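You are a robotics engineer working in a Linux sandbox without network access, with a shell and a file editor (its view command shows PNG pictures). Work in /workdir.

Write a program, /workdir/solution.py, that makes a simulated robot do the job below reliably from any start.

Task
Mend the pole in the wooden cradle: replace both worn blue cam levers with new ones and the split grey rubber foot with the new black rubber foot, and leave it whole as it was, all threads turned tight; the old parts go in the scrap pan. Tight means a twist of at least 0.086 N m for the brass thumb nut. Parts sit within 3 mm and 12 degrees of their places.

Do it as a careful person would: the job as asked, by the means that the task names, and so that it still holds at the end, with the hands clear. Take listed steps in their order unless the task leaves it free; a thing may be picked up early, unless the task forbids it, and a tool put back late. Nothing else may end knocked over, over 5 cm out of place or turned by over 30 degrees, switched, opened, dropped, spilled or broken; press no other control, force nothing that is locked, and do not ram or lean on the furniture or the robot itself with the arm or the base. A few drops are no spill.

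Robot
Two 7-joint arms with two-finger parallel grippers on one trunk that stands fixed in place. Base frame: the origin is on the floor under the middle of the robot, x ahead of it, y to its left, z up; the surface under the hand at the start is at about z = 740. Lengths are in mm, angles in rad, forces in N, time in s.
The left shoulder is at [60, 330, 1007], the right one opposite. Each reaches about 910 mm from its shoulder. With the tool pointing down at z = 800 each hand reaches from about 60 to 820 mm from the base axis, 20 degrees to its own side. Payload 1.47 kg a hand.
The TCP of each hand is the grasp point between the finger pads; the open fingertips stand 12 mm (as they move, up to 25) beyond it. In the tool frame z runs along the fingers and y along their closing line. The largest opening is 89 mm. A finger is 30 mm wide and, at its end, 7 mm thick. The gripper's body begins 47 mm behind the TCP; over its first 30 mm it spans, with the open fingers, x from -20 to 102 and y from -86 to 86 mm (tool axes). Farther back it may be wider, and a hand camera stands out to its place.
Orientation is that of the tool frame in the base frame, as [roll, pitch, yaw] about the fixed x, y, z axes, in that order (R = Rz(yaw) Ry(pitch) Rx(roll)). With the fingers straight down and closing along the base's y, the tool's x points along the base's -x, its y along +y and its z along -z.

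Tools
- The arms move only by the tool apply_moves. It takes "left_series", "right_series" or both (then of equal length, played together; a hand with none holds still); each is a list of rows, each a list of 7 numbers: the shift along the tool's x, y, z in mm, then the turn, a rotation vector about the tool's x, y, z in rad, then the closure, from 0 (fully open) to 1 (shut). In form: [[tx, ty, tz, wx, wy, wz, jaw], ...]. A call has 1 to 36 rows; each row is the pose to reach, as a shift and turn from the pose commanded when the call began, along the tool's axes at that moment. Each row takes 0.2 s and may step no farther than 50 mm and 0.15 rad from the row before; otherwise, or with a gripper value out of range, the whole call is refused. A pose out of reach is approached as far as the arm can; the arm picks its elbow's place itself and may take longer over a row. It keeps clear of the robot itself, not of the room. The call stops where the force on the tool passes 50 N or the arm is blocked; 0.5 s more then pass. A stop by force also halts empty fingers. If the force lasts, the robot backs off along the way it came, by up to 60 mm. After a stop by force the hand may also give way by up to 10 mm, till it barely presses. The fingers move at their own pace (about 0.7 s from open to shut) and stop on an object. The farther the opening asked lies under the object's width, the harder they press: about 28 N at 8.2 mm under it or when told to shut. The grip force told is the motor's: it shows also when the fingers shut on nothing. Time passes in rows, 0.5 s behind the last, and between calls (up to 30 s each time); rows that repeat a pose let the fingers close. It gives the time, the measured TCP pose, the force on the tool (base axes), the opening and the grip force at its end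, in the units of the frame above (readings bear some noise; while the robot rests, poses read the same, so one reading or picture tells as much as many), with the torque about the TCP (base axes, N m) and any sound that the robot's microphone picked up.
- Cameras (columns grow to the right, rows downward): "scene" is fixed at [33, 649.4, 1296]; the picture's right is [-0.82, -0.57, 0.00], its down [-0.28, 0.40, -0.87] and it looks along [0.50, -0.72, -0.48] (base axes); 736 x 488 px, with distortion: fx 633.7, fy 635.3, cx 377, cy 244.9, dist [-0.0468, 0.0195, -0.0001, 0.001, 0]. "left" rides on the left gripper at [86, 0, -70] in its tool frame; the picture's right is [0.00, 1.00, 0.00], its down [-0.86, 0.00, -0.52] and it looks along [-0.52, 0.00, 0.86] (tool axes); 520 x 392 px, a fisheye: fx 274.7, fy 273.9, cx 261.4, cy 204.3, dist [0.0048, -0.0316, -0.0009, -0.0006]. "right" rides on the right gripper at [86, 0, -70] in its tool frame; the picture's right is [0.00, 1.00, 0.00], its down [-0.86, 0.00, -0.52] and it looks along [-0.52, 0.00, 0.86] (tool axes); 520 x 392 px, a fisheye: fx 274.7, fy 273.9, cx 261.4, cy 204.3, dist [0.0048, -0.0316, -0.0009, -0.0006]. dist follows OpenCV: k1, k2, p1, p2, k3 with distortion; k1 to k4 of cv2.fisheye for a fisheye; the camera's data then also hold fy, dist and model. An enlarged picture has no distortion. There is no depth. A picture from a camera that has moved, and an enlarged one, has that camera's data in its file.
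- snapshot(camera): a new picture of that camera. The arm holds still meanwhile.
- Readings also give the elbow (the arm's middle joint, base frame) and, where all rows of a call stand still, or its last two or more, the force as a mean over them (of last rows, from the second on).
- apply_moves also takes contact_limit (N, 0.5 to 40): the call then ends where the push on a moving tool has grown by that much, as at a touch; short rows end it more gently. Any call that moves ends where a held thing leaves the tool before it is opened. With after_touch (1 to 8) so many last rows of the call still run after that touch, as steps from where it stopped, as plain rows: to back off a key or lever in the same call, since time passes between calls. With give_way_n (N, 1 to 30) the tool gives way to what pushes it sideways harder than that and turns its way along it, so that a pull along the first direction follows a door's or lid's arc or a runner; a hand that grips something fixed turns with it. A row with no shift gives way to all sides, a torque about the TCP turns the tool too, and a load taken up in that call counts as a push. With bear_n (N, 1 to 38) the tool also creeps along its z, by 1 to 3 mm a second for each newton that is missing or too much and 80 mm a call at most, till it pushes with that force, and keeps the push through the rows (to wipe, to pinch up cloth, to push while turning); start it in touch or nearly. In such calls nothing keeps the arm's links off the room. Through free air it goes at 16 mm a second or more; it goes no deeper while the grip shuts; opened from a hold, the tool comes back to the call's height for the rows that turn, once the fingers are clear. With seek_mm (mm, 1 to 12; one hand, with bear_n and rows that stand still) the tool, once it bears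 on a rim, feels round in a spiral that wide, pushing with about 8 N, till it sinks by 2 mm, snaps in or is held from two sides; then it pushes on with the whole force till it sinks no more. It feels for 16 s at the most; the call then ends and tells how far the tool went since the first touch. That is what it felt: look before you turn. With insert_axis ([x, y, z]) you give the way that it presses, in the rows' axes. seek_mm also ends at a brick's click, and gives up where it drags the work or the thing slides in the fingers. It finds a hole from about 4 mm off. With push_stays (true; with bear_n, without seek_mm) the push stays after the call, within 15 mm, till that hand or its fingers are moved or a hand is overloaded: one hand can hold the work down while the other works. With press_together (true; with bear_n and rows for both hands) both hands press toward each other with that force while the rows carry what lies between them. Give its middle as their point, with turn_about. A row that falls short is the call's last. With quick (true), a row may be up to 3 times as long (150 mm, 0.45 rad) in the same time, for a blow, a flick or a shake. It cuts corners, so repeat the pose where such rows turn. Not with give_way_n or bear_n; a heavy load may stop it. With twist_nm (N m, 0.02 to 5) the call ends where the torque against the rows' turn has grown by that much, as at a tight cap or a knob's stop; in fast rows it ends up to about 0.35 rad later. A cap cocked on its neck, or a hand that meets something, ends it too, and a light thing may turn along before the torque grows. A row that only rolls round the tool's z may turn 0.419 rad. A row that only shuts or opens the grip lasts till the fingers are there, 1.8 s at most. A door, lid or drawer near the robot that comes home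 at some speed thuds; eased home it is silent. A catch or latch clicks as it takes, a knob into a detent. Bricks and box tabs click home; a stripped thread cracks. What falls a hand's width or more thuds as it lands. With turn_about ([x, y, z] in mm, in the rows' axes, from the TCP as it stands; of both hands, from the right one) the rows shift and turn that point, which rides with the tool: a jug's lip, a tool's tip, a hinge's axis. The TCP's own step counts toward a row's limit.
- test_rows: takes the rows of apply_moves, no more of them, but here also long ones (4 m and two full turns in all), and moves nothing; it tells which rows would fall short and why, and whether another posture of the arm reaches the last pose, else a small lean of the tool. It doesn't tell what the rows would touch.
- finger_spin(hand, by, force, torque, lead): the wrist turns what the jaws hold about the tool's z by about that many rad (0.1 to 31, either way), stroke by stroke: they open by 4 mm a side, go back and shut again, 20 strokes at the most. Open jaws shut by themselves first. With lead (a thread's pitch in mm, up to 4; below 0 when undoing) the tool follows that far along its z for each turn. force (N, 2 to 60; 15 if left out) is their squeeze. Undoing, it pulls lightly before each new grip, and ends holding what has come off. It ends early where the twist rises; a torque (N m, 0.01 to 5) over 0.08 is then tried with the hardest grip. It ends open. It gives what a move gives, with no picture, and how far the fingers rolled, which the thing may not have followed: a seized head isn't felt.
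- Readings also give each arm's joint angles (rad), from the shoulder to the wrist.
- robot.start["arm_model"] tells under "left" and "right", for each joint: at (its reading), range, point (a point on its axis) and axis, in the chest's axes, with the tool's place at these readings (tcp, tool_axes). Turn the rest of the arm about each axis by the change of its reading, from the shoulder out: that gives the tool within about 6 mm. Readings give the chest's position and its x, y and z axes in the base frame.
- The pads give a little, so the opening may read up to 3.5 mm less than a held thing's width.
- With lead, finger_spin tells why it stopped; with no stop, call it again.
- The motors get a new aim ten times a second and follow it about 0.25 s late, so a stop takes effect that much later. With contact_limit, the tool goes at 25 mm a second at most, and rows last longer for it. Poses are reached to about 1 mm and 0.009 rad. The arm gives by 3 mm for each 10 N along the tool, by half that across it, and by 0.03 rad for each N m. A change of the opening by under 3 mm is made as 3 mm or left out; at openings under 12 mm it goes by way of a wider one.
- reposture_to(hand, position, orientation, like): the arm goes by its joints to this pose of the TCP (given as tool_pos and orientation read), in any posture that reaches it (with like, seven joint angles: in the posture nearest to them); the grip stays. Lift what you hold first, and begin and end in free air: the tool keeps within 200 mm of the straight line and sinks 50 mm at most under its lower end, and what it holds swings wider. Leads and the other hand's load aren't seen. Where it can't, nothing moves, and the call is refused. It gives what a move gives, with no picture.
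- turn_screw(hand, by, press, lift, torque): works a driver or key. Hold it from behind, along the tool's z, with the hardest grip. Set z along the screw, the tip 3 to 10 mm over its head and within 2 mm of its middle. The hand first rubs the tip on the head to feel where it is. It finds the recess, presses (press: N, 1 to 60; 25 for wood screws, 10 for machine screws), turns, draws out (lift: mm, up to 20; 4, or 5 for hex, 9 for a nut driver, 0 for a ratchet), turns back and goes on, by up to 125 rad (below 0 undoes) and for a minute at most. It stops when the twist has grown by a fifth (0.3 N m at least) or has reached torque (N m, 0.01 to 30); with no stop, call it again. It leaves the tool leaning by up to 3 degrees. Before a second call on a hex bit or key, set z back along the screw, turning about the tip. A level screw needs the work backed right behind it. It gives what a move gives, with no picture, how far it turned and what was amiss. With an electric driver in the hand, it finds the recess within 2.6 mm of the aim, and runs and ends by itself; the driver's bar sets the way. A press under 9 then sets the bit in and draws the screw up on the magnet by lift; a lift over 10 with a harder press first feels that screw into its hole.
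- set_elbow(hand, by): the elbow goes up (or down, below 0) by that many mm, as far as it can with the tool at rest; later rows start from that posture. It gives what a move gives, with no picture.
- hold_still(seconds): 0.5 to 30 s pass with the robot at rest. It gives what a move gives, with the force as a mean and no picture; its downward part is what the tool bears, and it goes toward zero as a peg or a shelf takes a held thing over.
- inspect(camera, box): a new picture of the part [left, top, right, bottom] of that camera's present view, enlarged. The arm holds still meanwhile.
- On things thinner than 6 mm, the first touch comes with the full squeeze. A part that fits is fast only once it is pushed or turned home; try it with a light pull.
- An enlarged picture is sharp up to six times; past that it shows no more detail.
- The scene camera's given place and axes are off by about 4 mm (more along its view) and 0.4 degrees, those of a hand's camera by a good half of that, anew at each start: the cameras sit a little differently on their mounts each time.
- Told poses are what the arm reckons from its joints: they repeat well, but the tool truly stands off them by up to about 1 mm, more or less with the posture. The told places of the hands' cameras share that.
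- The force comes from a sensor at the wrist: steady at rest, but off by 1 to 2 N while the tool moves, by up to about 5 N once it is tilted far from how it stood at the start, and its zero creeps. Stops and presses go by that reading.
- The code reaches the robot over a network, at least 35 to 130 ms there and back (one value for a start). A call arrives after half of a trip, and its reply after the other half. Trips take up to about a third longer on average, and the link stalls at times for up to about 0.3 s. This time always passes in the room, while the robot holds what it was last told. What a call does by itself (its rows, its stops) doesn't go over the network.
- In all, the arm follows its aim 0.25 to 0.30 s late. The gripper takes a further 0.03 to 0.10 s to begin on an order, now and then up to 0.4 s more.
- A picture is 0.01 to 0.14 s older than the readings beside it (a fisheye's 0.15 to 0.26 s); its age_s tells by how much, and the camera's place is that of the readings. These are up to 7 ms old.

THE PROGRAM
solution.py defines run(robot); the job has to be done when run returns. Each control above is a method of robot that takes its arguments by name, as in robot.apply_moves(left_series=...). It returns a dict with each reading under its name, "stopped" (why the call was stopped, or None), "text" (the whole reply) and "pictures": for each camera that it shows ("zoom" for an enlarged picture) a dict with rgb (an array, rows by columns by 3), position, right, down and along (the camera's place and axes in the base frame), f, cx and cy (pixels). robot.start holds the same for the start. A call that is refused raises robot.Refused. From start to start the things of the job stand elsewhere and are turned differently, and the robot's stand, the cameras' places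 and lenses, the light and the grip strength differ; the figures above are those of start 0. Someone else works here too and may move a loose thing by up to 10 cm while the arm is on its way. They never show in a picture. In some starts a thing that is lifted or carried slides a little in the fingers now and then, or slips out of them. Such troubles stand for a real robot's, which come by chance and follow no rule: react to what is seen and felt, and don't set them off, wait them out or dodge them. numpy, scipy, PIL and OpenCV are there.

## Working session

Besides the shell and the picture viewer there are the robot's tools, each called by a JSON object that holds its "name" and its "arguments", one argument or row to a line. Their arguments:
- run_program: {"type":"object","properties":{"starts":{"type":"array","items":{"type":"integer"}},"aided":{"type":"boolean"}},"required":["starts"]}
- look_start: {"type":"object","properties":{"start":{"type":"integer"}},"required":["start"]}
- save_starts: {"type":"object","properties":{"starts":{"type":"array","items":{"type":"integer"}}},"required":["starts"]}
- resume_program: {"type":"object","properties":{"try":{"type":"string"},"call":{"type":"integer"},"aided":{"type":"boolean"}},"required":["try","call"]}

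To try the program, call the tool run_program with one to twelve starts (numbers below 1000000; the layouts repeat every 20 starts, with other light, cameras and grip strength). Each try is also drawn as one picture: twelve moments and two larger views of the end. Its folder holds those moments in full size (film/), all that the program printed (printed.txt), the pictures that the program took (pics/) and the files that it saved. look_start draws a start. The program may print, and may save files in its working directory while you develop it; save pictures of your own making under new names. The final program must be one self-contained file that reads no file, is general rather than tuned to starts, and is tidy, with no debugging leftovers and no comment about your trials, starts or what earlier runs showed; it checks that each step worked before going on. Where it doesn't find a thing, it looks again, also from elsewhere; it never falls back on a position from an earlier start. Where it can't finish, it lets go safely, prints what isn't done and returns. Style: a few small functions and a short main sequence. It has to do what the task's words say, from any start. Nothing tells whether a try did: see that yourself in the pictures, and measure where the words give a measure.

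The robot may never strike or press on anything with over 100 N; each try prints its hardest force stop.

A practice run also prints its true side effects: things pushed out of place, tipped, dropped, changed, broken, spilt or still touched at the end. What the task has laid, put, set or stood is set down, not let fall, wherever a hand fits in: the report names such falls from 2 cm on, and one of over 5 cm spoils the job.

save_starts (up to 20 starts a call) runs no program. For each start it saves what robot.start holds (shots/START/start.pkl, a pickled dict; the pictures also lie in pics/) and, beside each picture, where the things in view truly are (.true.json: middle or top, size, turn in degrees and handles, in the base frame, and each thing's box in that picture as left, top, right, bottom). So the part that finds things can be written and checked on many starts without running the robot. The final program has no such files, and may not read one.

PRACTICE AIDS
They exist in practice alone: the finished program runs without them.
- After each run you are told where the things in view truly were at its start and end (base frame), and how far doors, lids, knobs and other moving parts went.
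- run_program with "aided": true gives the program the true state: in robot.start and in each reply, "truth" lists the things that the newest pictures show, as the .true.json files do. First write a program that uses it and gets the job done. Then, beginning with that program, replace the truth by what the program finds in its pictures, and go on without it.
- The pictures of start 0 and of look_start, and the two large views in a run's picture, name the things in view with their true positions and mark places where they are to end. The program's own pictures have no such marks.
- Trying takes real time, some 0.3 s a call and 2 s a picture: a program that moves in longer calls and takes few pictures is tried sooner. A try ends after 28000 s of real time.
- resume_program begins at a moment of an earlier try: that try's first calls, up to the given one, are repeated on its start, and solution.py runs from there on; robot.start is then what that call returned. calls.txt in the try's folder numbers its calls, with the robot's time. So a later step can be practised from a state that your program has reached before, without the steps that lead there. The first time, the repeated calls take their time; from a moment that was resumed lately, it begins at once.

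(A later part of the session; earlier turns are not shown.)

{"name": "run_program", "arguments": {
  "starts": [21,22,23,24,25,26,27,28,29,30,31,32]
}}

```text
start 21: the program ran to its end; ended at 439 s after 220 calls; force stops 0; side effects: none; picture: runs/016_start21/film.png
truly, at the start (base frame, mm): white cam lever middle [560.0, 428.0, 770.0], turned -90.0 degrees; white cam lever middle [560.0, 328.0, 770.0], turned -90.0 degrees; brass thumb nut middle [636.0, 220.0, 805.0], turned -90.0 degrees; brass thumb nut middle [636.0, 145.0, 805.0], turned -90.0 degrees; black rubber foot middle [558.0, 110.0, 767.0], turned -90.0 degrees; worn blue cam lever middle [638.0, 238.0, 799.0], turned -90.0 degrees; worn blue cam lever middle [638.0, 163.0, 799.0], turned -90.0 degrees; split grey rubber foot middle [658.0, 16.0, 787.0], turned 180.0 degrees; scrap pan middle [611.0, -141.0, 773.0], turned 7.0 degrees; pole service board middle [608.0, 240.0, 769.0], turned -90.0 degrees; teal hire pole middle [650.0, 335.0, 793.0], turned -90.0 degrees
truly, at the end (base frame, mm): white cam lever middle [560.0, 428.0, 770.0], turned -90.0 degrees; white cam lever middle [560.0, 328.0, 770.0], turned -90.0 degrees; brass thumb nut middle [566.0, 242.0, 761.0], turned 125.0 degrees; brass thumb nut middle [565.0, 178.0, 761.0], turned -18.0 degrees; black rubber foot middle [559.0, 110.0, 767.0], turned -91.0 degrees; worn blue cam lever middle [639.0, 237.0, 797.0], turned -88.0 degrees; worn blue cam lever middle [569.0, 46.0, 764.0], turned -86.0 degrees; split grey rubber foot middle [660.0, 15.0, 787.0], turned 178.0 degrees; scrap pan middle [612.0, -141.0, 773.0], turned 7.0 degrees; pole service board middle [609.0, 240.0, 769.0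], turned -90.0 degrees; teal hire pole middle [651.0, 334.0, 793.0], turned -90.0 degrees; pole leaflet middle [834.0, 326.0, 873.0], turned -88.0 degrees
FAILED Trouble('the old lever could not be picked up') ['scrap_lever', 'take'] 436.3

start 22: the program ran to its end; ended at 541 s after 266 calls; force stops 1, the hardest at 50 N; side effects: none; picture: runs/016_start22/film.png
truly, at the start (base frame, mm): white cam lever middle [510.0, 328.0, 770.0], turned -90.0 degrees; white cam lever middle [510.0, 228.0, 770.0], turned -90.0 degrees; brass thumb nut middle [586.0, 120.0, 805.0], turned -90.0 degrees; brass thumb nut middle [586.0, 45.0, 805.0], turned -90.0 degrees; black rubber foot middle [508.0, 10.0, 767.0], turned -90.0 degrees; worn blue cam lever middle [588.0, 138.0, 799.0], turned -90.0 degrees; worn blue cam lever middle [588.0, 63.0, 799.0], turned -90.0 degrees; split grey rubber foot middle [608.0, -84.0, 787.0], turned 180.0 degrees; scrap pan middle [557.0, -313.0, 771.0], turned -25.0 degrees; pole service board middle [558.0, 140.0, 769.0], turned -90.0 degrees; teal hire pole middle [601.0, 235.0, 793.0], turned -90.0 degrees
truly, at the end (base frame, mm): white cam lever middle [510.0, 328.0, 770.0], turned -90.0 degrees; white cam lever middle [510.0, 228.0, 770.0], turned -92.0 degrees; brass thumb nut middle [518.0, 143.0, 761.0], turned -21.0 degrees; brass thumb nut middle [519.0, 79.0, 761.0], turned 124.0 degrees; worn blue cam lever middle [548.0, -312.0, 766.0], turned 97.0 degrees; worn blue cam lever middle [533.0, -347.0, 758.0], turned 148.0 degrees; scrap pan middle [557.0, -314.0, 770.0], turned -26.0 degrees; teal hire pole middle [601.0, 233.0, 793.0], turned -90.0 degrees; pole service board middle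 [558.0, 140.0, 769.0], turned -90.0 degrees; pole leaflet middle [858.0, 120.0, 873.0], turned -87.0 degrees; green hiking shorts middle [629.0, -543.0, 773.0], its own corners (two of the hem, then the upper outer ends) [[581.0, -533.0, 741.0], [587.0, -650.0, 741.0], [696.0, -664.0, 745.0], [722.0, -515.0, 743.0]], the middle of its top edge [650.0, -619.0, 741.0], 19% lying open
FAILED Slipped() ['fit_lever', 'take', 'move', '<genexpr>', 'follow'] 538.2

start 23: the program ran to its end; ended at 616 s after 300 calls; force stops 0; side effects: cam lever is still touched; picture: runs/016_start23/film.png
truly, at the start (base frame, mm): white cam lever middle [460.0, 228.0, 770.0], turned -90.0 degrees; white cam lever middle [460.0, 128.0, 770.0], turned -90.0 degrees; brass thumb nut middle [536.0, 20.0, 805.0], turned -90.0 degrees; brass thumb nut middle [536.0, -55.0, 805.0], turned -90.0 degrees; black rubber foot middle [458.0, -90.0, 767.0], turned -90.0 degrees; worn blue cam lever middle [538.0, 38.0, 799.0], turned -90.0 degrees; worn blue cam lever middle [538.0, -37.0, 799.0], turned -90.0 degrees; split grey rubber foot middle [558.0, -184.0, 787.0], turned 180.0 degrees; scrap pan middle [469.0, -354.0, 773.0], turned 8.0 degrees; teal hire pole middle [550.0, 135.0, 793.0], turned -90.0 degrees; pole service board middle [508.0, 40.0, 769.0], turned -90.0 degrees
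truly, at the end (base frame, mm): white cam lever middle [460.0, 228.0, 770.0], turned -90.0 degrees; white cam lever middle [538.0, -35.0, 818.0], turned -89.0 degrees; brass thumb nut middle [468.0, 44.0, 761.0], turned 122.0 degrees; brass thumb nut middle [468.0, -20.0, 761.0], turned -91.0 degrees; black rubber foot middle [458.0, -90.0, 767.0], turned -90.0 degrees; worn blue cam lever middle [462.0, -352.0, 768.0], turned 97.0 degrees; worn blue cam lever middle [437.0, -352.0, 768.0], turned 96.0 degrees; split grey rubber foot middle [558.0, -183.0, 787.0], turned 177.0 degrees; scrap pan middle [468.0, -354.0, 773.0], turned 7.0 degrees; pole service board middle [508.0, 40.0, 769.0], turned -90.0 degrees; teal hire pole middle [551.0, 136.0, 793.0], turned -90.0 degrees; pole leaflet middle [878.0, 101.0, 873.0], turned -72.0 degrees; green hiking shorts middle [579.0, -642.0, 773.0], its own corners (two of the hem, then the upper outer ends) [[532.0, -632.0, 741.0], [537.0, -749.0, 741.0], [646.0, -764.0, 745.0], [672.0, -615.0, 743.0]], the middle of its top edge [601.0, -719.0, 741.0], 19% lying open
FAILED Trouble('a part does not go over its stud') ['fit_lever', 'put_over_stud'] 612.5

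start 24: the program ran to its end; ended at 1020 s after 532 calls; force stops 1, the hardest at 50 N; side effects: none; picture: runs/016_start24/film.png
truly, at the start (base frame, mm): white cam lever middle [460.0, 328.0, 770.0], turned -90.0 degrees; white cam lever middle [460.0, 228.0, 770.0], turned -90.0 degrees; brass thumb nut middle [536.0, 120.0, 805.0], turned -90.0 degrees; brass thumb nut middle [536.0, 45.0, 805.0], turned -90.0 degrees; black rubber foot middle [458.0, 10.0, 767.0], turned -90.0 degrees; worn blue cam lever middle [538.0, 138.0, 799.0], turned -90.0 degrees; worn blue cam lever middle [538.0, 63.0, 799.0], turned -90.0 degrees; split grey rubber foot middle [558.0, -84.0, 787.0], turned 180.0 degrees; scrap pan middle [415.0, -254.0, 773.0], turned -4.0 degrees; teal hire pole middle [550.0, 235.0, 793.0], turned -90.0 degrees; pole service board middle [508.0, 140.0, 769.0], turned -90.0 degrees; pole leaflet middle [772.0, 94.0, 873.0], turned -89.0 degrees
truly, at the end (base frame, mm): white cam lever middle [539.0, 139.0, 799.0], turned -92.0 degrees; white cam lever middle [540.0, 64.0, 799.0], turned -93.0 degrees; brass thumb nut middle [537.0, 121.0, 805.0], turned -96.0 degrees; brass thumb nut middle [537.0, 46.0, 805.0], turned -96.0 degrees; black rubber foot middle [559.0, -83.0, 787.0], turned -180.0 degrees; worn blue cam lever middle [407.0, -255.0, 768.0], turned 96.0 degrees; worn blue cam lever middle [385.0, -253.0, 768.0], turned 96.0 degrees; split grey rubber foot middle [444.0, -248.0, 769.0], turned 19.0 degrees; scrap pan middle [414.0, -254.0, 773.0], turned -3.0 degrees; teal hire pole middle [551.0, 236.0, 793.0], turned -90.0 degrees; green hiking shorts middle [579.0, -542.0, 773.0], its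 own corners (two of the hem, then the upper outer ends) [[531.0, -532.0, 741.0], [537.0, -649.0, 741.0], [646.0, -664.0, 745.0], [672.0, -515.0, 743.0]], the middle of its top edge [601.0, -619.0, 741.0], 19% lying open

start 25: the program ran to its end; ended at 600 s after 300 calls; force stops 0; side effects: cam lever is still touched; picture: runs/016_start25/film.png
truly, at the start (base frame, mm): white cam lever middle [460.0, 378.0, 770.0], turned -90.0 degrees; white cam lever middle [460.0, 278.0, 770.0], turned -90.0 degrees; brass thumb nut middle [536.0, 170.0, 805.0], turned -90.0 degrees; brass thumb nut middle [536.0, 95.0, 805.0], turned -90.0 degrees; black rubber foot middle [458.0, 60.0, 767.0], turned -90.0 degrees; worn blue cam lever middle [538.0, 188.0, 799.0], turned -90.0 degrees; worn blue cam lever middle [538.0, 113.0, 799.0], turned -90.0 degrees; split grey rubber foot middle [558.0, -34.0, 787.0], turned 180.0 degrees; scrap pan middle [501.0, -152.0, 773.0], turned 84.0 degrees; teal hire pole middle [550.0, 285.0, 793.0], turned -90.0 degrees; pole service board middle [508.0, 190.0, 769.0], turned -90.0 degrees
truly, at the end (base frame, mm): white cam lever middle [460.0, 378.0, 770.0], turned -90.0 degrees; white cam lever middle [539.0, 116.0, 818.0], turned -89.0 degrees; brass thumb nut middle [464.0, 194.0, 761.0], turned 125.0 degrees; brass thumb nut middle [464.0, 131.0, 761.0], turned -93.0 degrees; black rubber foot middle [458.0, 60.0, 767.0], turned -90.0 degrees; worn blue cam lever middle [493.0, -149.0, 768.0], turned 97.0 degrees; worn blue cam lever middle [470.0, -152.0, 768.0], turned 97.0 degrees; split grey rubber foot middle [558.0, -33.0, 787.0], turned 178.0 degrees; scrap pan middle [500.0,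 -152.0, 773.0], turned 84.0 degrees; pole service board middle [508.0, 190.0, 769.0], turned -90.0 degrees; teal hire pole middle [550.0, 286.0, 793.0], turned -90.0 degrees; pole leaflet middle [829.0, 179.0, 873.0], turned -71.0 degrees; green hiking shorts middle [579.0, -492.0, 773.0], its own corners (two of the hem, then the upper outer ends) [[531.0, -482.0, 741.0], [537.0, -599.0, 741.0], [646.0, -614.0, 745.0], [672.0, -465.0, 743.0]], the middle of its top edge [601.0, -569.0, 741.0], 19% lying open
FAILED Trouble('a part does not go over its stud') ['fit_lever', 'put_over_stud'] 596.9

start 26: the program ran to its end; ended at 591 s after 306 calls; force stops 0; side effects: cam lever is still touched; picture: runs/016_start26/film.png
truly, at the start (base frame, mm): white cam lever middle [360.0, 328.0, 770.0], turned -90.0 degrees; white cam lever middle [360.0, 228.0, 770.0], turned -90.0 degrees; brass thumb nut middle [436.0, 120.0, 805.0], turned -90.0 degrees; brass thumb nut middle [436.0, 45.0, 805.0], turned -90.0 degrees; black rubber foot middle [358.0, 10.0, 767.0], turned -90.0 degrees; worn blue cam lever middle [438.0, 138.0, 799.0], turned -90.0 degrees; worn blue cam lever middle [438.0, 63.0, 799.0], turned -90.0 degrees; split grey rubber foot middle [458.0, -84.0, 787.0], turned 180.0 degrees; scrap pan middle [289.0, -175.0, 770.0], turned -75.0 degrees; teal hire pole middle [450.0, 235.0, 793.0], turned -90.0 degrees; pole service board middle [408.0, 140.0, 769.0], turned -90.0 degrees; pole leaflet middle [735.0, 200.0, 873.0], turned -101.0 degrees
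truly, at the end (base frame, mm): white cam lever middle [360.0, 328.0, 770.0], turned -90.0 degrees; white cam lever middle [438.0, 66.0, 817.0], turned -89.0 degrees; brass thumb nut middle [366.0, 144.0, 761.0], turned -94.0 degrees; brass thumb nut middle [366.0, 80.0, 761.0], turned -101.0 degrees; black rubber foot middle [358.0, 10.0, 767.0], turned -91.0 degrees; worn blue cam lever middle [289.0, -180.0, 765.0], turned 97.0 degrees; worn blue cam lever middle [263.0, -175.0, 759.0], turned 98.0 degrees; split grey rubber foot middle [458.0, -83.0, 787.0], turned 177.0 degrees; scrap pan middle [288.0, -175.0, 770.0], turned -75.0 degrees; pole service board middle [408.0, 140.0, 769.0], turned -90.0 degrees; teal hire pole middle [451.0, 236.0, 793.0], turned -90.0 degrees; pole leaflet middle [735.0, 200.0, 873.0], turned -101.0 degrees; green hiking shorts middle [479.0, -542.0, 773.0], its own corners (two of the hem, then the upper outer ends) [[431.0, -532.0, 741.0], [437.0, -649.0, 741.0], [546.0, -664.0, 745.0], [572.0, -515.0, 743.0]], the middle of its top edge [501.0, -619.0, 741.0], 19% lying open
FAILED Trouble('a part does not go over its stud') ['fit_lever', 'put_over_stud'] 587.8

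start 27: the program ran to its end; ended at 1007 s after 515 calls; force stops 0; side effects: none; picture: runs/016_start27/film.png
truly, at the start (base frame, mm): white cam lever middle [410.0, 378.0, 770.0], turned -90.0 degrees; white cam lever middle [410.0, 278.0, 770.0], turned -90.0 degrees; brass thumb nut middle [486.0, 170.0, 805.0], turned -90.0 degrees; brass thumb nut middle [486.0, 95.0, 805.0], turned -90.0 degrees; black rubber foot middle [408.0, 60.0, 767.0], turned -90.0 degrees; worn blue cam lever middle [488.0, 188.0, 799.0], turned -90.0 degrees; worn blue cam lever middle [488.0, 113.0, 799.0], turned -90.0 degrees; split grey rubber foot middle [508.0, -34.0, 787.0], turned 180.0 degrees; scrap pan middle [344.0, -126.0, 771.0], turned 95.0 degrees; teal hire pole middle [500.0, 285.0, 793.0], turned -90.0 degrees; pole service board middle [458.0, 190.0, 769.0], turned -90.0 degrees; pole leaflet middle [711.0, 237.0, 873.0], turned -99.0 degrees
truly, at the end (base frame, mm): white cam lever middle [489.0, 187.0, 799.0], turned -92.0 degrees; white cam lever middle [489.0, 113.0, 799.0], turned -93.0 degrees; brass thumb nut middle [487.0, 169.0, 805.0], turned 48.0 degrees; brass thumb nut middle [487.0, 94.0, 805.0], turned -99.0 degrees; black rubber foot middle [509.0, -35.0, 787.0], turned 0.0 degrees; worn blue cam lever middle [315.0, -119.0, 758.0], turned 83.0 degrees; worn blue cam lever middle [305.0, -124.0, 756.0], turned 95.0 degrees; split grey rubber foot middle [330.0, -116.0, 764.0], turned -28.0 degrees; scrap pan middle [348.0, -127.0, 772.0], turned 96.0 degrees; teal hire pole middle [501.0, 284.0, 793.0], turned -90.0 degrees; green hiking shorts middle [529.0, -492.0, 773.0], its own corners (two of the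 hem, then the upper outer ends) [[481.0, -482.0, 741.0], [487.0, -599.0, 741.0], [596.0, -614.0, 745.0], [622.0, -465.0, 743.0]], the middle of its top edge [551.0, -569.0, 741.0], 19% lying open; pole service board middle [458.0, 190.0, 769.0], turned -90.0 degrees

start 28: the program ran to its end; ended at 586 s after 304 calls; force stops 0; side effects: cam lever is still touched; picture: runs/016_start28/film.png
truly, at the start (base frame, mm): white cam lever middle [510.0, 378.0, 770.0], turned -90.0 degrees; white cam lever middle [510.0, 278.0, 770.0], turned -90.0 degrees; brass thumb nut middle [586.0, 170.0, 805.0], turned -90.0 degrees; brass thumb nut middle [586.0, 95.0, 805.0], turned -90.0 degrees; black rubber foot middle [508.0, 60.0, 767.0], turned -90.0 degrees; worn blue cam lever middle [588.0, 188.0, 799.0], turned -90.0 degrees; worn blue cam lever middle [588.0, 113.0, 799.0], turned -90.0 degrees; split grey rubber foot middle [608.0, -34.0, 787.0], turned 180.0 degrees; scrap pan middle [486.0, -157.0, 773.0], turned -41.0 degrees; teal hire pole middle [601.0, 285.0, 793.0], turned -90.0 degrees; pole service board middle [558.0, 190.0, 769.0], turned -90.0 degrees
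truly, at the end (base frame, mm): white cam lever middle [510.0, 378.0, 770.0], turned -90.0 degrees; white cam lever middle [588.0, 116.0, 816.0], turned -89.0 degrees; brass thumb nut middle [518.0, 193.0, 761.0], turned -20.0 degrees; brass thumb nut middle [518.0, 128.0, 761.0], turned -21.0 degrees; black rubber foot middle [508.0, 60.0, 767.0], turned -90.0 degrees; worn blue cam lever middle [478.0, -156.0, 768.0], turned 97.0 degrees; worn blue cam lever middle [454.0, -157.0, 768.0], turned 95.0 degrees; split grey rubber foot middle [607.0, -33.0, 787.0], turned 180.0 degrees; scrap pan middle [484.0, -158.0, 773.0], turned -42.0 degrees; pole service board middle [558.0, 190.0, 769.0], turned -90.0 degrees; teal hire pole middle [601.0, 286.0, 793.0], turned -90.0 degrees; pole leaflet middle [925.0, 294.0, 873.0], turned -101.0 degrees; green hiking shorts middle [629.0, -493.0, 773.0], its own corners (two of the hem, then the upper outer ends) [[581.0, -483.0, 741.0], [587.0, -600.0, 741.0], [696.0, -614.0, 745.0], [722.0, -465.0, 743.0]], the middle of its top edge [650.0, -569.0, 741.0], 19% lying open
FAILED Trouble('a part does not go over its stud') ['fit_lever', 'put_over_stud'] 583.5

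start 29: the program ran to its end; ended at 1015 s after 554 calls; force stops 0; side effects: none; picture: runs/016_start29/film.png
truly, at the start (base frame, mm): white cam lever middle [360.0, 278.0, 770.0], turned -90.0 degrees; white cam lever middle [360.0, 178.0, 770.0], turned -90.0 degrees; brass thumb nut middle [436.0, 70.0, 805.0], turned -90.0 degrees; brass thumb nut middle [436.0, -5.0, 805.0], turned -90.0 degrees; black rubber foot middle [358.0, -40.0, 767.0], turned -90.0 degrees; worn blue cam lever middle [438.0, 88.0, 799.0], turned -90.0 degrees; worn blue cam lever middle [438.0, 13.0, 799.0], turned -90.0 degrees; split grey rubber foot middle [458.0, -134.0, 787.0], turned 180.0 degrees; scrap pan middle [298.0, -232.0, 772.0], turned -121.0 degrees; teal hire pole middle [451.0, 185.0, 793.0], turned -90.0 degrees; pole service board middle [408.0, 90.0, 769.0], turned -90.0 degrees; pole leaflet middle [765.0, 153.0, 873.0], turned -99.0 degrees
truly, at the end (base frame, mm): white cam lever middle [439.0, 88.0, 799.0], turned -92.0 degrees; white cam lever middle [439.0, 13.0, 799.0], turned -93.0 degrees; brass thumb nut middle [437.0, 70.0, 805.0], turned 121.0 degrees; brass thumb nut middle [437.0, -5.0, 805.0], turned -95.0 degrees; black rubber foot middle [459.0, -134.0, 787.0], turned 0.0 degrees; worn blue cam lever middle [265.0, -227.0, 758.0], turned 87.0 degrees; worn blue cam lever middle [255.0, -233.0, 756.0], turned 98.0 degrees; split grey rubber foot middle [279.0, -225.0, 763.0], turned -24.0 degrees; scrap pan middle [298.0, -233.0, 772.0], turned -121.0 degrees; green hiking shorts middle [479.0, -593.0, 773.0], its own corners (two of the hem, then the upper outer ends) [[431.0, -583.0, 741.0], [437.0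, -700.0, 741.0], [546.0, -714.0, 745.0], [572.0, -565.0, 743.0]], the middle of its top edge [500.0, -669.0, 741.0], 19% lying open; teal hire pole middle [451.0, 185.0, 793.0], turned -90.0 degrees

start 30: the program ran to its end; ended at 748 s after 394 calls; force stops 0; side effects: brass nut is still touched; picture: runs/016_start30/film.png
truly, at the start (base frame, mm): white cam lever middle [460.0, 328.0, 770.0], turned -90.0 degrees; white cam lever middle [460.0, 228.0, 770.0], turned -90.0 degrees; brass thumb nut middle [536.0, 120.0, 805.0], turned -90.0 degrees; brass thumb nut middle [536.0, 45.0, 805.0], turned -90.0 degrees; black rubber foot middle [458.0, 10.0, 767.0], turned -90.0 degrees; worn blue cam lever middle [538.0, 138.0, 799.0], turned -90.0 degrees; worn blue cam lever middle [538.0, 63.0, 799.0], turned -90.0 degrees; split grey rubber foot middle [558.0, -84.0, 787.0], turned 180.0 degrees; scrap pan middle [409.0, -201.0, 773.0], turned 136.0 degrees; teal hire pole middle [550.0, 235.0, 793.0], turned -90.0 degrees; pole service board middle [508.0, 140.0, 769.0], turned -90.0 degrees; pole leaflet middle [808.0, 86.0, 873.0], turned -97.0 degrees
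truly, at the end (base frame, mm): white cam lever middle [531.0, 141.0, 811.0], turned -90.0 degrees; white cam lever middle [529.0, 66.0, 817.0], turned -93.0 degrees; brass thumb nut middle [528.0, 123.0, 824.0], turned 123.0 degrees; brass thumb nut middle [526.0, 48.0, 824.0], turned -24.0 degrees; black rubber foot middle [458.0, 10.0, 767.0], turned -90.0 degrees; worn blue cam lever middle [401.0, -203.0, 768.0], turned 97.0 degrees; worn blue cam lever middle [377.0, -200.0, 768.0], turned 97.0 degrees; split grey rubber foot middle [546.0, -82.0, 818.0], turned 152.0 degrees; scrap pan middle [407.0, -202.0, 773.0], turned 136.0 degrees; pole service board middle [508.0, 140.0, 769.0], turned -90.0 degrees; teal hire pole middle [547.0, 237.0, 802.0], turned -92.0 degrees; pole leaflet middle [808.0, 86.0, 873.0], turned -97.0 degrees; green hiking shorts middle [579.0, -542.0, 773.0], its own corners (two of the hem, then the upper outer ends) [[531.0, -532.0, 741.0], [537.0, -649.0, 741.0], [646.0, -664.0, 745.0], [672.0, -515.0, 743.0]], the middle of its top edge [601.0, -619.0, 741.0], 19% lying open
FAILED Trouble('a part does not go over its stud') ['screw_on', 'put_over_stud'] 744.8

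start 31: the program ran to its end; ended at 616 s after 324 calls; force stops 0; side effects: cam lever is still touched; picture: runs/016_start31/film.png
truly, at the start (base frame, mm): white cam lever middle [360.0, 378.0, 770.0], turned -90.0 degrees; white cam lever middle [360.0, 278.0, 770.0], turned -90.0 degrees; brass thumb nut middle [436.0, 170.0, 805.0], turned -90.0 degrees; brass thumb nut middle [436.0, 95.0, 805.0], turned -90.0 degrees; black rubber foot middle [358.0, 60.0, 767.0], turned -90.0 degrees; worn blue cam lever middle [438.0, 188.0, 799.0], turned -90.0 degrees; worn blue cam lever middle [438.0, 113.0, 799.0], turned -90.0 degrees; split grey rubber foot middle [458.0, -34.0, 787.0], turned 180.0 degrees; scrap pan middle [344.0, -228.0, 773.0], turned -171.0 degrees; teal hire pole middle [451.0, 285.0, 793.0], turned -90.0 degrees; pole service board middle [408.0, 190.0, 769.0], turned -90.0 degrees; pole leaflet middle [680.0, 170.0, 873.0], turned -76.0 degrees
truly, at the end (base frame, mm): white cam lever middle [438.0, 190.0, 820.0], turned -89.0 degrees; white cam lever middle [438.0, 115.0, 797.0], turned -87.0 degrees; brass thumb nut middle [366.0, 196.0, 761.0], turned 46.0 degrees; brass thumb nut middle [365.0, 131.0, 761.0], turned -93.0 degrees; black rubber foot middle [358.0, 60.0, 767.0], turned -90.0 degrees; worn blue cam lever middle [336.0, -230.0, 768.0], turned 96.0 degrees; worn blue cam lever middle [311.0, -230.0, 768.0], turned 96.0 degrees; scrap pan middle [342.0, -229.0, 773.0], turned -171.0 degrees; pole service board middle [408.0, 190.0, 769.0], turned -90.0 degrees; teal hire pole middle [450.0, 286.0, 793.0], turned -90.0 degrees; pole leaflet middle [680.0, 170.0, 873.0], turned -76.0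 degrees; green hiking shorts middle [479.0, -493.0, 773.0], its own corners (two of the hem, then the upper outer ends) [[431.0, -483.0, 741.0], [437.0, -600.0, 741.0], [546.0, -614.0, 745.0], [572.0, -465.0, 743.0]], the middle of its top edge [500.0, -569.0, 741.0], 19% lying open
FAILED Trouble('a part does not go over its stud') ['fit_lever', 'put_over_stud'] 613.5

start 32: the program ran to its end; ended at 606 s after 316 calls; force stops 0; side effects: cam lever is still touched; picture: runs/016_start32/film.png
truly, at the start (base frame, mm): white cam lever middle [510.0, 278.0, 770.0], turned -90.0 degrees; white cam lever middle [510.0, 178.0, 770.0], turned -90.0 degrees; brass thumb nut middle [586.0, 70.0, 805.0], turned -90.0 degrees; brass thumb nut middle [586.0, -5.0, 805.0], turned -90.0 degrees; black rubber foot middle [508.0, -40.0, 767.0], turned -90.0 degrees; worn blue cam lever middle [588.0, 88.0, 799.0], turned -90.0 degrees; worn blue cam lever middle [588.0, 13.0, 799.0], turned -90.0 degrees; split grey rubber foot middle [608.0, -134.0, 787.0], turned 180.0 degrees; scrap pan middle [570.0, -258.0, 773.0], turned -152.0 degrees; teal hire pole middle [600.0, 185.0, 793.0], turned -90.0 degrees; pole service board middle [558.0, 90.0, 769.0], turned -90.0 degrees
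truly, at the end (base frame, mm): white cam lever middle [588.0, 91.0, 818.0], turned -90.0 degrees; white cam lever middle [587.0, 15.0, 797.0], turned -89.0 degrees; brass thumb nut middle [515.0, 96.0, 761.0], turned -19.0 degrees; brass thumb nut middle [514.0, 31.0, 761.0], turned 132.0 degrees; black rubber foot middle [508.0, -40.0, 767.0], turned -91.0 degrees; worn blue cam lever middle [559.0, -257.0, 768.0], turned 97.0 degrees; worn blue cam lever middle [536.0, -262.0, 768.0], turned 94.0 degrees; scrap pan middle [567.0, -259.0, 773.0], turned -153.0 degrees; pole service board middle [558.0, 90.0, 769.0], turned -90.0 degrees; teal hire pole middle [600.0, 186.0, 793.0], turned -90.0 degrees; pole leaflet middle [844.0, 21.0, 873.0], turned -109.0 degrees; green hiking shorts middle [629.0, -592.0, 773.0], its own corners (two of the hem, then the upper outer ends) [[582.0, -582.0, 741.0], [587.0, -699.0, 741.0], [696.0, -714.0, 745.0], [722.0, -565.0, 743.0]], the middle of its top edge [651.0, -669.0, 741.0], 19% lying open
FAILED Trouble('a part does not go over its stud') ['fit_lever', 'put_over_stud'] 603.1
```

```bash
cd /workdir; grep -ho "the force on the tool changed.*" runs/016_start23/log.txt | sort | uniq -c | head -3; for s in 23 25 26 28 31 32 30 24 27 29; do echo == $s; grep 'over stud' runs/016_start$s/log.txt | cut -c1-120 | head -6; done
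```

```text
     14 the force on the tool changed by as much as was asked; the commanded pose now lies on the row's line, as far along as the tool got 
== 23
 565.1 v35 over stud [37.0 3.9 25.1] miss [0.8 -0.1 -15.2] depth 15.24 [-0.5 0.2 0.8]
 576.8 v36 over stud [36.7 3.9 25.1] miss [0.5 -0.1 -15.5] depth 15.46 [-0.4 0.0 0.5]
 588.7 v37 over stud [36.8 3.5 25.1] miss [0.1 -0.5 -15.5] depth 15.54 [-0.6 0.1 0.6]
 599.1 v38 over stud [37.0 3.8 25.1] miss [-0.1 -0.6 -7.8] depth 7.84 [-0.2 -1.4 -1.1]
 610.3 v39 over stud [36.7 3.6 25.1] miss [0.2 -0.4 -15.5] depth 15.47 [-0.4 -0.3 0.3]
== 25
 556.7 v35 over stud [37.9 5.3 25.2] miss [0.4 0.4 1.8] depth -1.78 [-0.9 -0.2 -0.2]
 564.6 v36 over stud [37.9 5.1 25.2] miss [1.0 -0.5 2.0] depth -1.97 [-0.5 -1.4 -0.4]
 574.8 v37 over stud [37.6 5.0 25.2] miss [0.4 -0.3 -14.6] depth 14.63 [-0.5 -0.3 0.3]
 585.8 v38 over stud [37.7 4.8 25.2] miss [-0.2 -0.2 -13.7] depth 13.73 [-1.0 -0.5 -0.1]
 595.5 v39 over stud [39.9 4.9 25.2] miss [-0.1 -0.8 -5.5] depth 5.54 [-0.5 -1.2 -0.3]
== 26
 550.3 v37 over stud [37.0 5.0 25.8] miss [-0.6 0.0 -14.0] depth 14.00 [0.6 0.2 0.8]
 560.9 v38 over stud [37.0 4.8 25.8] miss [-0.3 0.2 -14.1] depth 14.10 [0.4 -0.2 0.4]
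 570.3 v39 over stud [37.2 4.5 25.8] miss [-0.3 -0.7 -3.9] depth 3.91 [0.6 -1.7 -0.2]
 578.0 v40 over stud [37.0 4.3 25.8] miss [0.3 -0.8 2.3] depth -2.30 [0.7 -1.0 -0.2]
 586.4 v41 over stud [36.7 4.2 25.8] miss [-0.1 -0.6 -6.3] depth 6.27 [0.7 -1.7 -0.5]
== 28
 549.2 v37 over stud [36.4 3.9 25.5] miss [0.5 0.0 -11.2] depth 11.19 [-0.2 0.0 0.3]
 558.2 v38 over stud [36.8 3.9 25.5] miss [0.1 -0.7 -0.4] depth 0.39 [-0.3 -0.7 -0.4]
 566.5 v39 over stud [36.5 4.1 25.5] miss [0.0 -1.2 -1.3] depth 1.33 [0.2 -2.2 -0.8]
 574.3 v40 over stud [36.4 4.0 25.5] miss [-0.0 -0.7 0.6] depth -0.61 [0.4 -1.3 -0.3]
 582.5 v41 over stud [36.5 4.0 25.5] miss [0.1 -1.0 -0.6] depth 0.62 [0.1 -0.8 -0.1]
== 31
 553.7 v35 over stud [37.8 4.7 25.3] miss [0.1 -0.2 -17.1] depth 17.07 [-0.1 -0.3 1.0]
 580.2 v39 over stud [37.9 4.8 25.1] miss [0.0 -0.7 0.7] depth -0.72 [-0.4 -0.9 0.1]
 588.8 v40 over stud [37.6 4.7 25.1] miss [-0.0 -0.6 -5.8] depth 5.78 [-0.2 -1.4 0.0]
 597.0 v41 over stud [37.7 4.9 25.1] miss [0.4 -0.6 1.2] depth -1.22 [-0.1 -0.4 0.3]
 604.7 v42 over stud [37.8 4.5 25.1] miss [0.1 -0.8 0.4] depth -0.42 [-0.1 -0.6 0.2]
 612.5 v43 over stud [37.4 4.8 25.1] miss [0.3 -0.1 1.1] depth -1.07 [-0.3 -0.4 0.1]
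== 32
 540.5 v35 over stud [37.3 5.1 25.6] miss [0.5 0.1 -16.8] depth 16.77 [0.5 -0.5 0.1]
 568.1 v39 over stud [36.9 5.2 25.2] miss [-0.8 -1.1 -6.4] depth 6.40 [0.7 -1.6 -0.8]
 576.2 v40 over stud [37.1 5.0 25.2] miss [0.3 -0.4 2.4] depth -2.44 [-0.1 -1.2 0.0]
 584.4 v41 over stud [36.8 4.9 25.2] miss [-0.4 -0.7 -4.1] depth 4.06 [0.5 -1.3 -0.7]
 593.1 v42 over stud [37.0 5.2 25.2] miss [-0.1 -1.1 -5.1] depth 5.11 [1.1 -1.7 -0.8]
 601.9 v43 over stud [37.0 5.4 25.2] miss [-0.1 -0.8 -3.7] depth 3.71 [0.4 -1.4 -0.5]
== 30
 533.7 v35 over stud [36.5 3.4 25.5] miss [0.5 -0.1 -17.2] depth 17.19 [0.7 0.2 0.4]
 563.2 v39 over stud [36.9 3.4 25.6] miss [0.5 0.0 -16.5] depth 16.53 [0.4 0.0 0.6]
 589.5 v43 over stud [-0.0 -0.7 17.7] miss [0.2 0.1 -3.8] depth 3.78 [1.1 -0.1 0.7]
 729.6 v52 over stud [0.6 -0.7 17.4] miss [0.8 0.2 0.0] depth -0.02 [1.9 0.4 -2.1]
== 24
 555.5 v35 over stud [36.6 3.7 26.1] miss [0.1 -0.3 -17.4] depth 17.45 [0.4 0.8 0.5]
 584.2 v39 over stud [36.9 3.4 26.3] miss [0.1 0.1 -17.7] depth 17.74 [0.5 0.1 0.1]
 610.6 v43 over stud [-0.0 -0.2 17.5] miss [0.8 0.0 -3.6] depth 3.59 [1.5 -0.1 0.0]
 755.7 v52 over stud [-1.5 -0.3 17.3] miss [0.1 -0.4 -5.2] depth 5.24 [1.2 0.5 0.2]
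== 27
 571.5 v37 over stud [37.3 3.6 25.3] miss [0.1 -0.2 -16.9] depth 16.86 [-0.5 0.4 0.5]
 601.4 v41 over stud [37.5 3.9 26.4] miss [0.2 -0.0 -18.2] depth 18.17 [-0.8 0.4 0.5]
 628.8 v45 over stud [-0.1 0.0 17.5] miss [-0.1 0.0 -3.9] depth 3.92 [-0.4 0.3 0.2]
 774.2 v54 over stud [0.2 0.1 17.6] miss [0.3 0.3 -0.3] depth 0.28 [-0.4 0.7 -0.4]
 783.1 v55 over stud [0.1 0.0 17.6] miss [0.8 0.0 -3.7] depth 3.68 [-0.3 0.5 0.2]
== 29
 536.5 v35 over stud [37.6 4.3 25.0] miss [0.6 -0.5 -16.2] depth 16.25 [-0.1 0.1 0.6]
 564.8 v39 over stud [36.5 4.2 25.2] miss [0.3 -0.3 -15.7] depth 15.68 [0.2 0.2 0.3]
 575.4 v40 over stud [36.6 4.1 25.2] miss [0.1 -0.1 -15.6] depth 15.58 [0.3 0.2 0.3]
 585.9 v41 over stud [36.8 4.3 25.2] miss [-0.0 -0.2 -15.7] depth 15.66 [0.0 0.3 0.4]
 596.6 v42 over stud [36.8 4.3 25.2] miss [-0.1 -0.5 -15.8] depth 15.83 [0.0 0.4 0.4]
 641.5 v50 over stud [-0.9 1.0 17.7] miss [0.1 -0.5 0.8] depth -0.84 [-0.1 0.6 -0.3]
```

```bash
cd /workdir; awk '$1>535 && $1<580' runs/016_start23/log.txt | cut -c1-135 | head -32
```

```text
 536.0   ~r [457.6 -367.7 797.6] e [0.1 -0.0 0.0] y -1.58 F [0.7 -0.3 0.1] op 13.9 2  
 537.5   ~r [457.6 -367.8 865.7] e [0.1 -0.1 0.4] y -1.58 F [0.7 -0.2 -0.2] op 13.9 4  
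 539.9   ~r [300.1 -449.9 1007.0] e [0.1 0.1 -0.1] y -1.57 F [0.8 -0.3 -0.1] op 13.9 9  
 543.2   ~l [458.0 149.5 864.4] e [-0.4 -0.3 -0.9] y 1.57 F [-0.6 0.0 -0.3] op 20.1 13  
 543.2 v33 close new lever 0.73 [459.0 109.8 764.8] 1.47
 543.2 v33 ring 2.90 score 0.82 share 0.90 off [-0.1 -0.1 0.0]
 545.8   ~l [458.6 99.7 864.4] e [-0.3 -0.0 -0.9] y 1.57 F [-0.6 -0.1 0.2] op 20.1 4  
 545.8 v34 ring 2.90 score 0.87 share 0.91 off [-0.6 0.5 0.0]
 545.8 v34 take new lever [458.6 109.2 766.6] [466.7 145.6 796.4] 1.47
 547.4   ~l [467.0 146.0 864.4] e [0.3 0.4 -0.9] y 1.47 F [-0.4 -0.4 0.4] op 23.9 4  
 549.3   ~l [466.3 146.6 808.2] e [-0.4 1.0 -0.2] y 1.47 F [-0.7 -0.2 0.3] op 23.9 6  
 551.6   ~l [466.4 146.5 796.2] e [-0.2 0.7 -0.2] y 1.47 F [-0.6 -0.2 0.0] op 23.9 8  
 552.9   ~l [466.4 146.0 796.2] e [-0.2 0.2 -0.2] y 1.47 F [-0.2 -0.1 0.0] op 5.6 2  
 554.5   ~l [466.4 145.9 810.4] e [-0.2 0.1 0.0] y 1.47 F [-0.1 -0.1 -0.1] op 5.6 5  
 555.8   ~l [467.1 145.9 866.3] e [0.5 0.1 1.0] y 1.47 F [-0.6 -0.5 0.0] op 5.6 3  
 558.0   ~l [545.8 -8.4 865.3] e [-0.1 -0.4 -0.0] y 1.47 F [-0.3 -0.2 0.3] op 5.6 7  
 559.5   ~l [546.0 -7.6 849.7] e [0.1 0.4 -0.7] y 1.47 F [-0.1 -0.4 -0.1] op 5.6 4  
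 559.5 v35 ring 1.50 score 0.94 share 1.00 off [-0.6 0.6 0.0]
 559.5 v35 ring 2.90 score 0.78 share 1.00 off [-0.0 0.5 0.0]
 560.8   ~l [544.2 -17.8 848.3] e [-0.0 0.1 -0.1] y 1.47 F [0.1 0.2 -0.3] op 5.6 2  
 561.7   ~l [544.5 -18.4 842.4] e [0.3 -0.5 -0.0] y 1.47 F [-0.8 -0.1 -0.2] op 5.6 1  
 565.1   ~l [545.0 -18.0 825.2] e [0.8 -0.1 4.8] y 1.47 F [-0.5 0.2 0.8] op 5.6 15 stopped in row 14 (left hand): the force on the tool
 565.1 v35 over stud [37.0 3.9 25.1] miss [0.8 -0.1 -15.2] depth 15.24 [-0.5 0.2 0.8]
 567.2   ~l [544.8 -17.7 844.2] e [0.6 0.2 -0.2] y 1.47 F [-0.7 0.1 -0.7] op 5.6 7  
 568.2   ~l [544.5 -17.7 865.7] e [0.3 0.2 0.4] y 1.47 F [-0.2 -0.4 -0.3] op 5.6 2  
 569.5   ~l [545.4 -8.5 865.2] e [0.1 -0.5 -0.1] y 1.47 F [-0.4 -0.1 -0.1] op 5.6 3  
 571.0   ~l [545.8 -7.9 850.1] e [0.5 0.1 -0.3] y 1.47 F [-0.3 0.0 -0.3] op 5.6 4  
 571.0 v36 ring 1.50 score 0.94 share 1.00 off [0.3 0.8 0.0]
 571.0 v36 ring 2.90 score 0.75 share 1.00 off [0.1 0.3 0.0]
 572.2   ~l [545.2 -16.6 847.9] e [0.7 0.8 -0.5] y 1.47 F [-0.7 0.2 -0.1] op 5.6 2  
 573.1   ~l [544.3 -17.3 842.5] e [-0.2 0.1 0.1] y 1.47 F [-0.2 0.0 0.0] op 5.6 1  
 576.8   ~l [545.0 -17.5 824.9] e [0.5 -0.1 4.5] y 1.47 F [-0.4 0.0 0.5] op 5.6 15 stopped in row 15 (left hand): the force on the tool
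```

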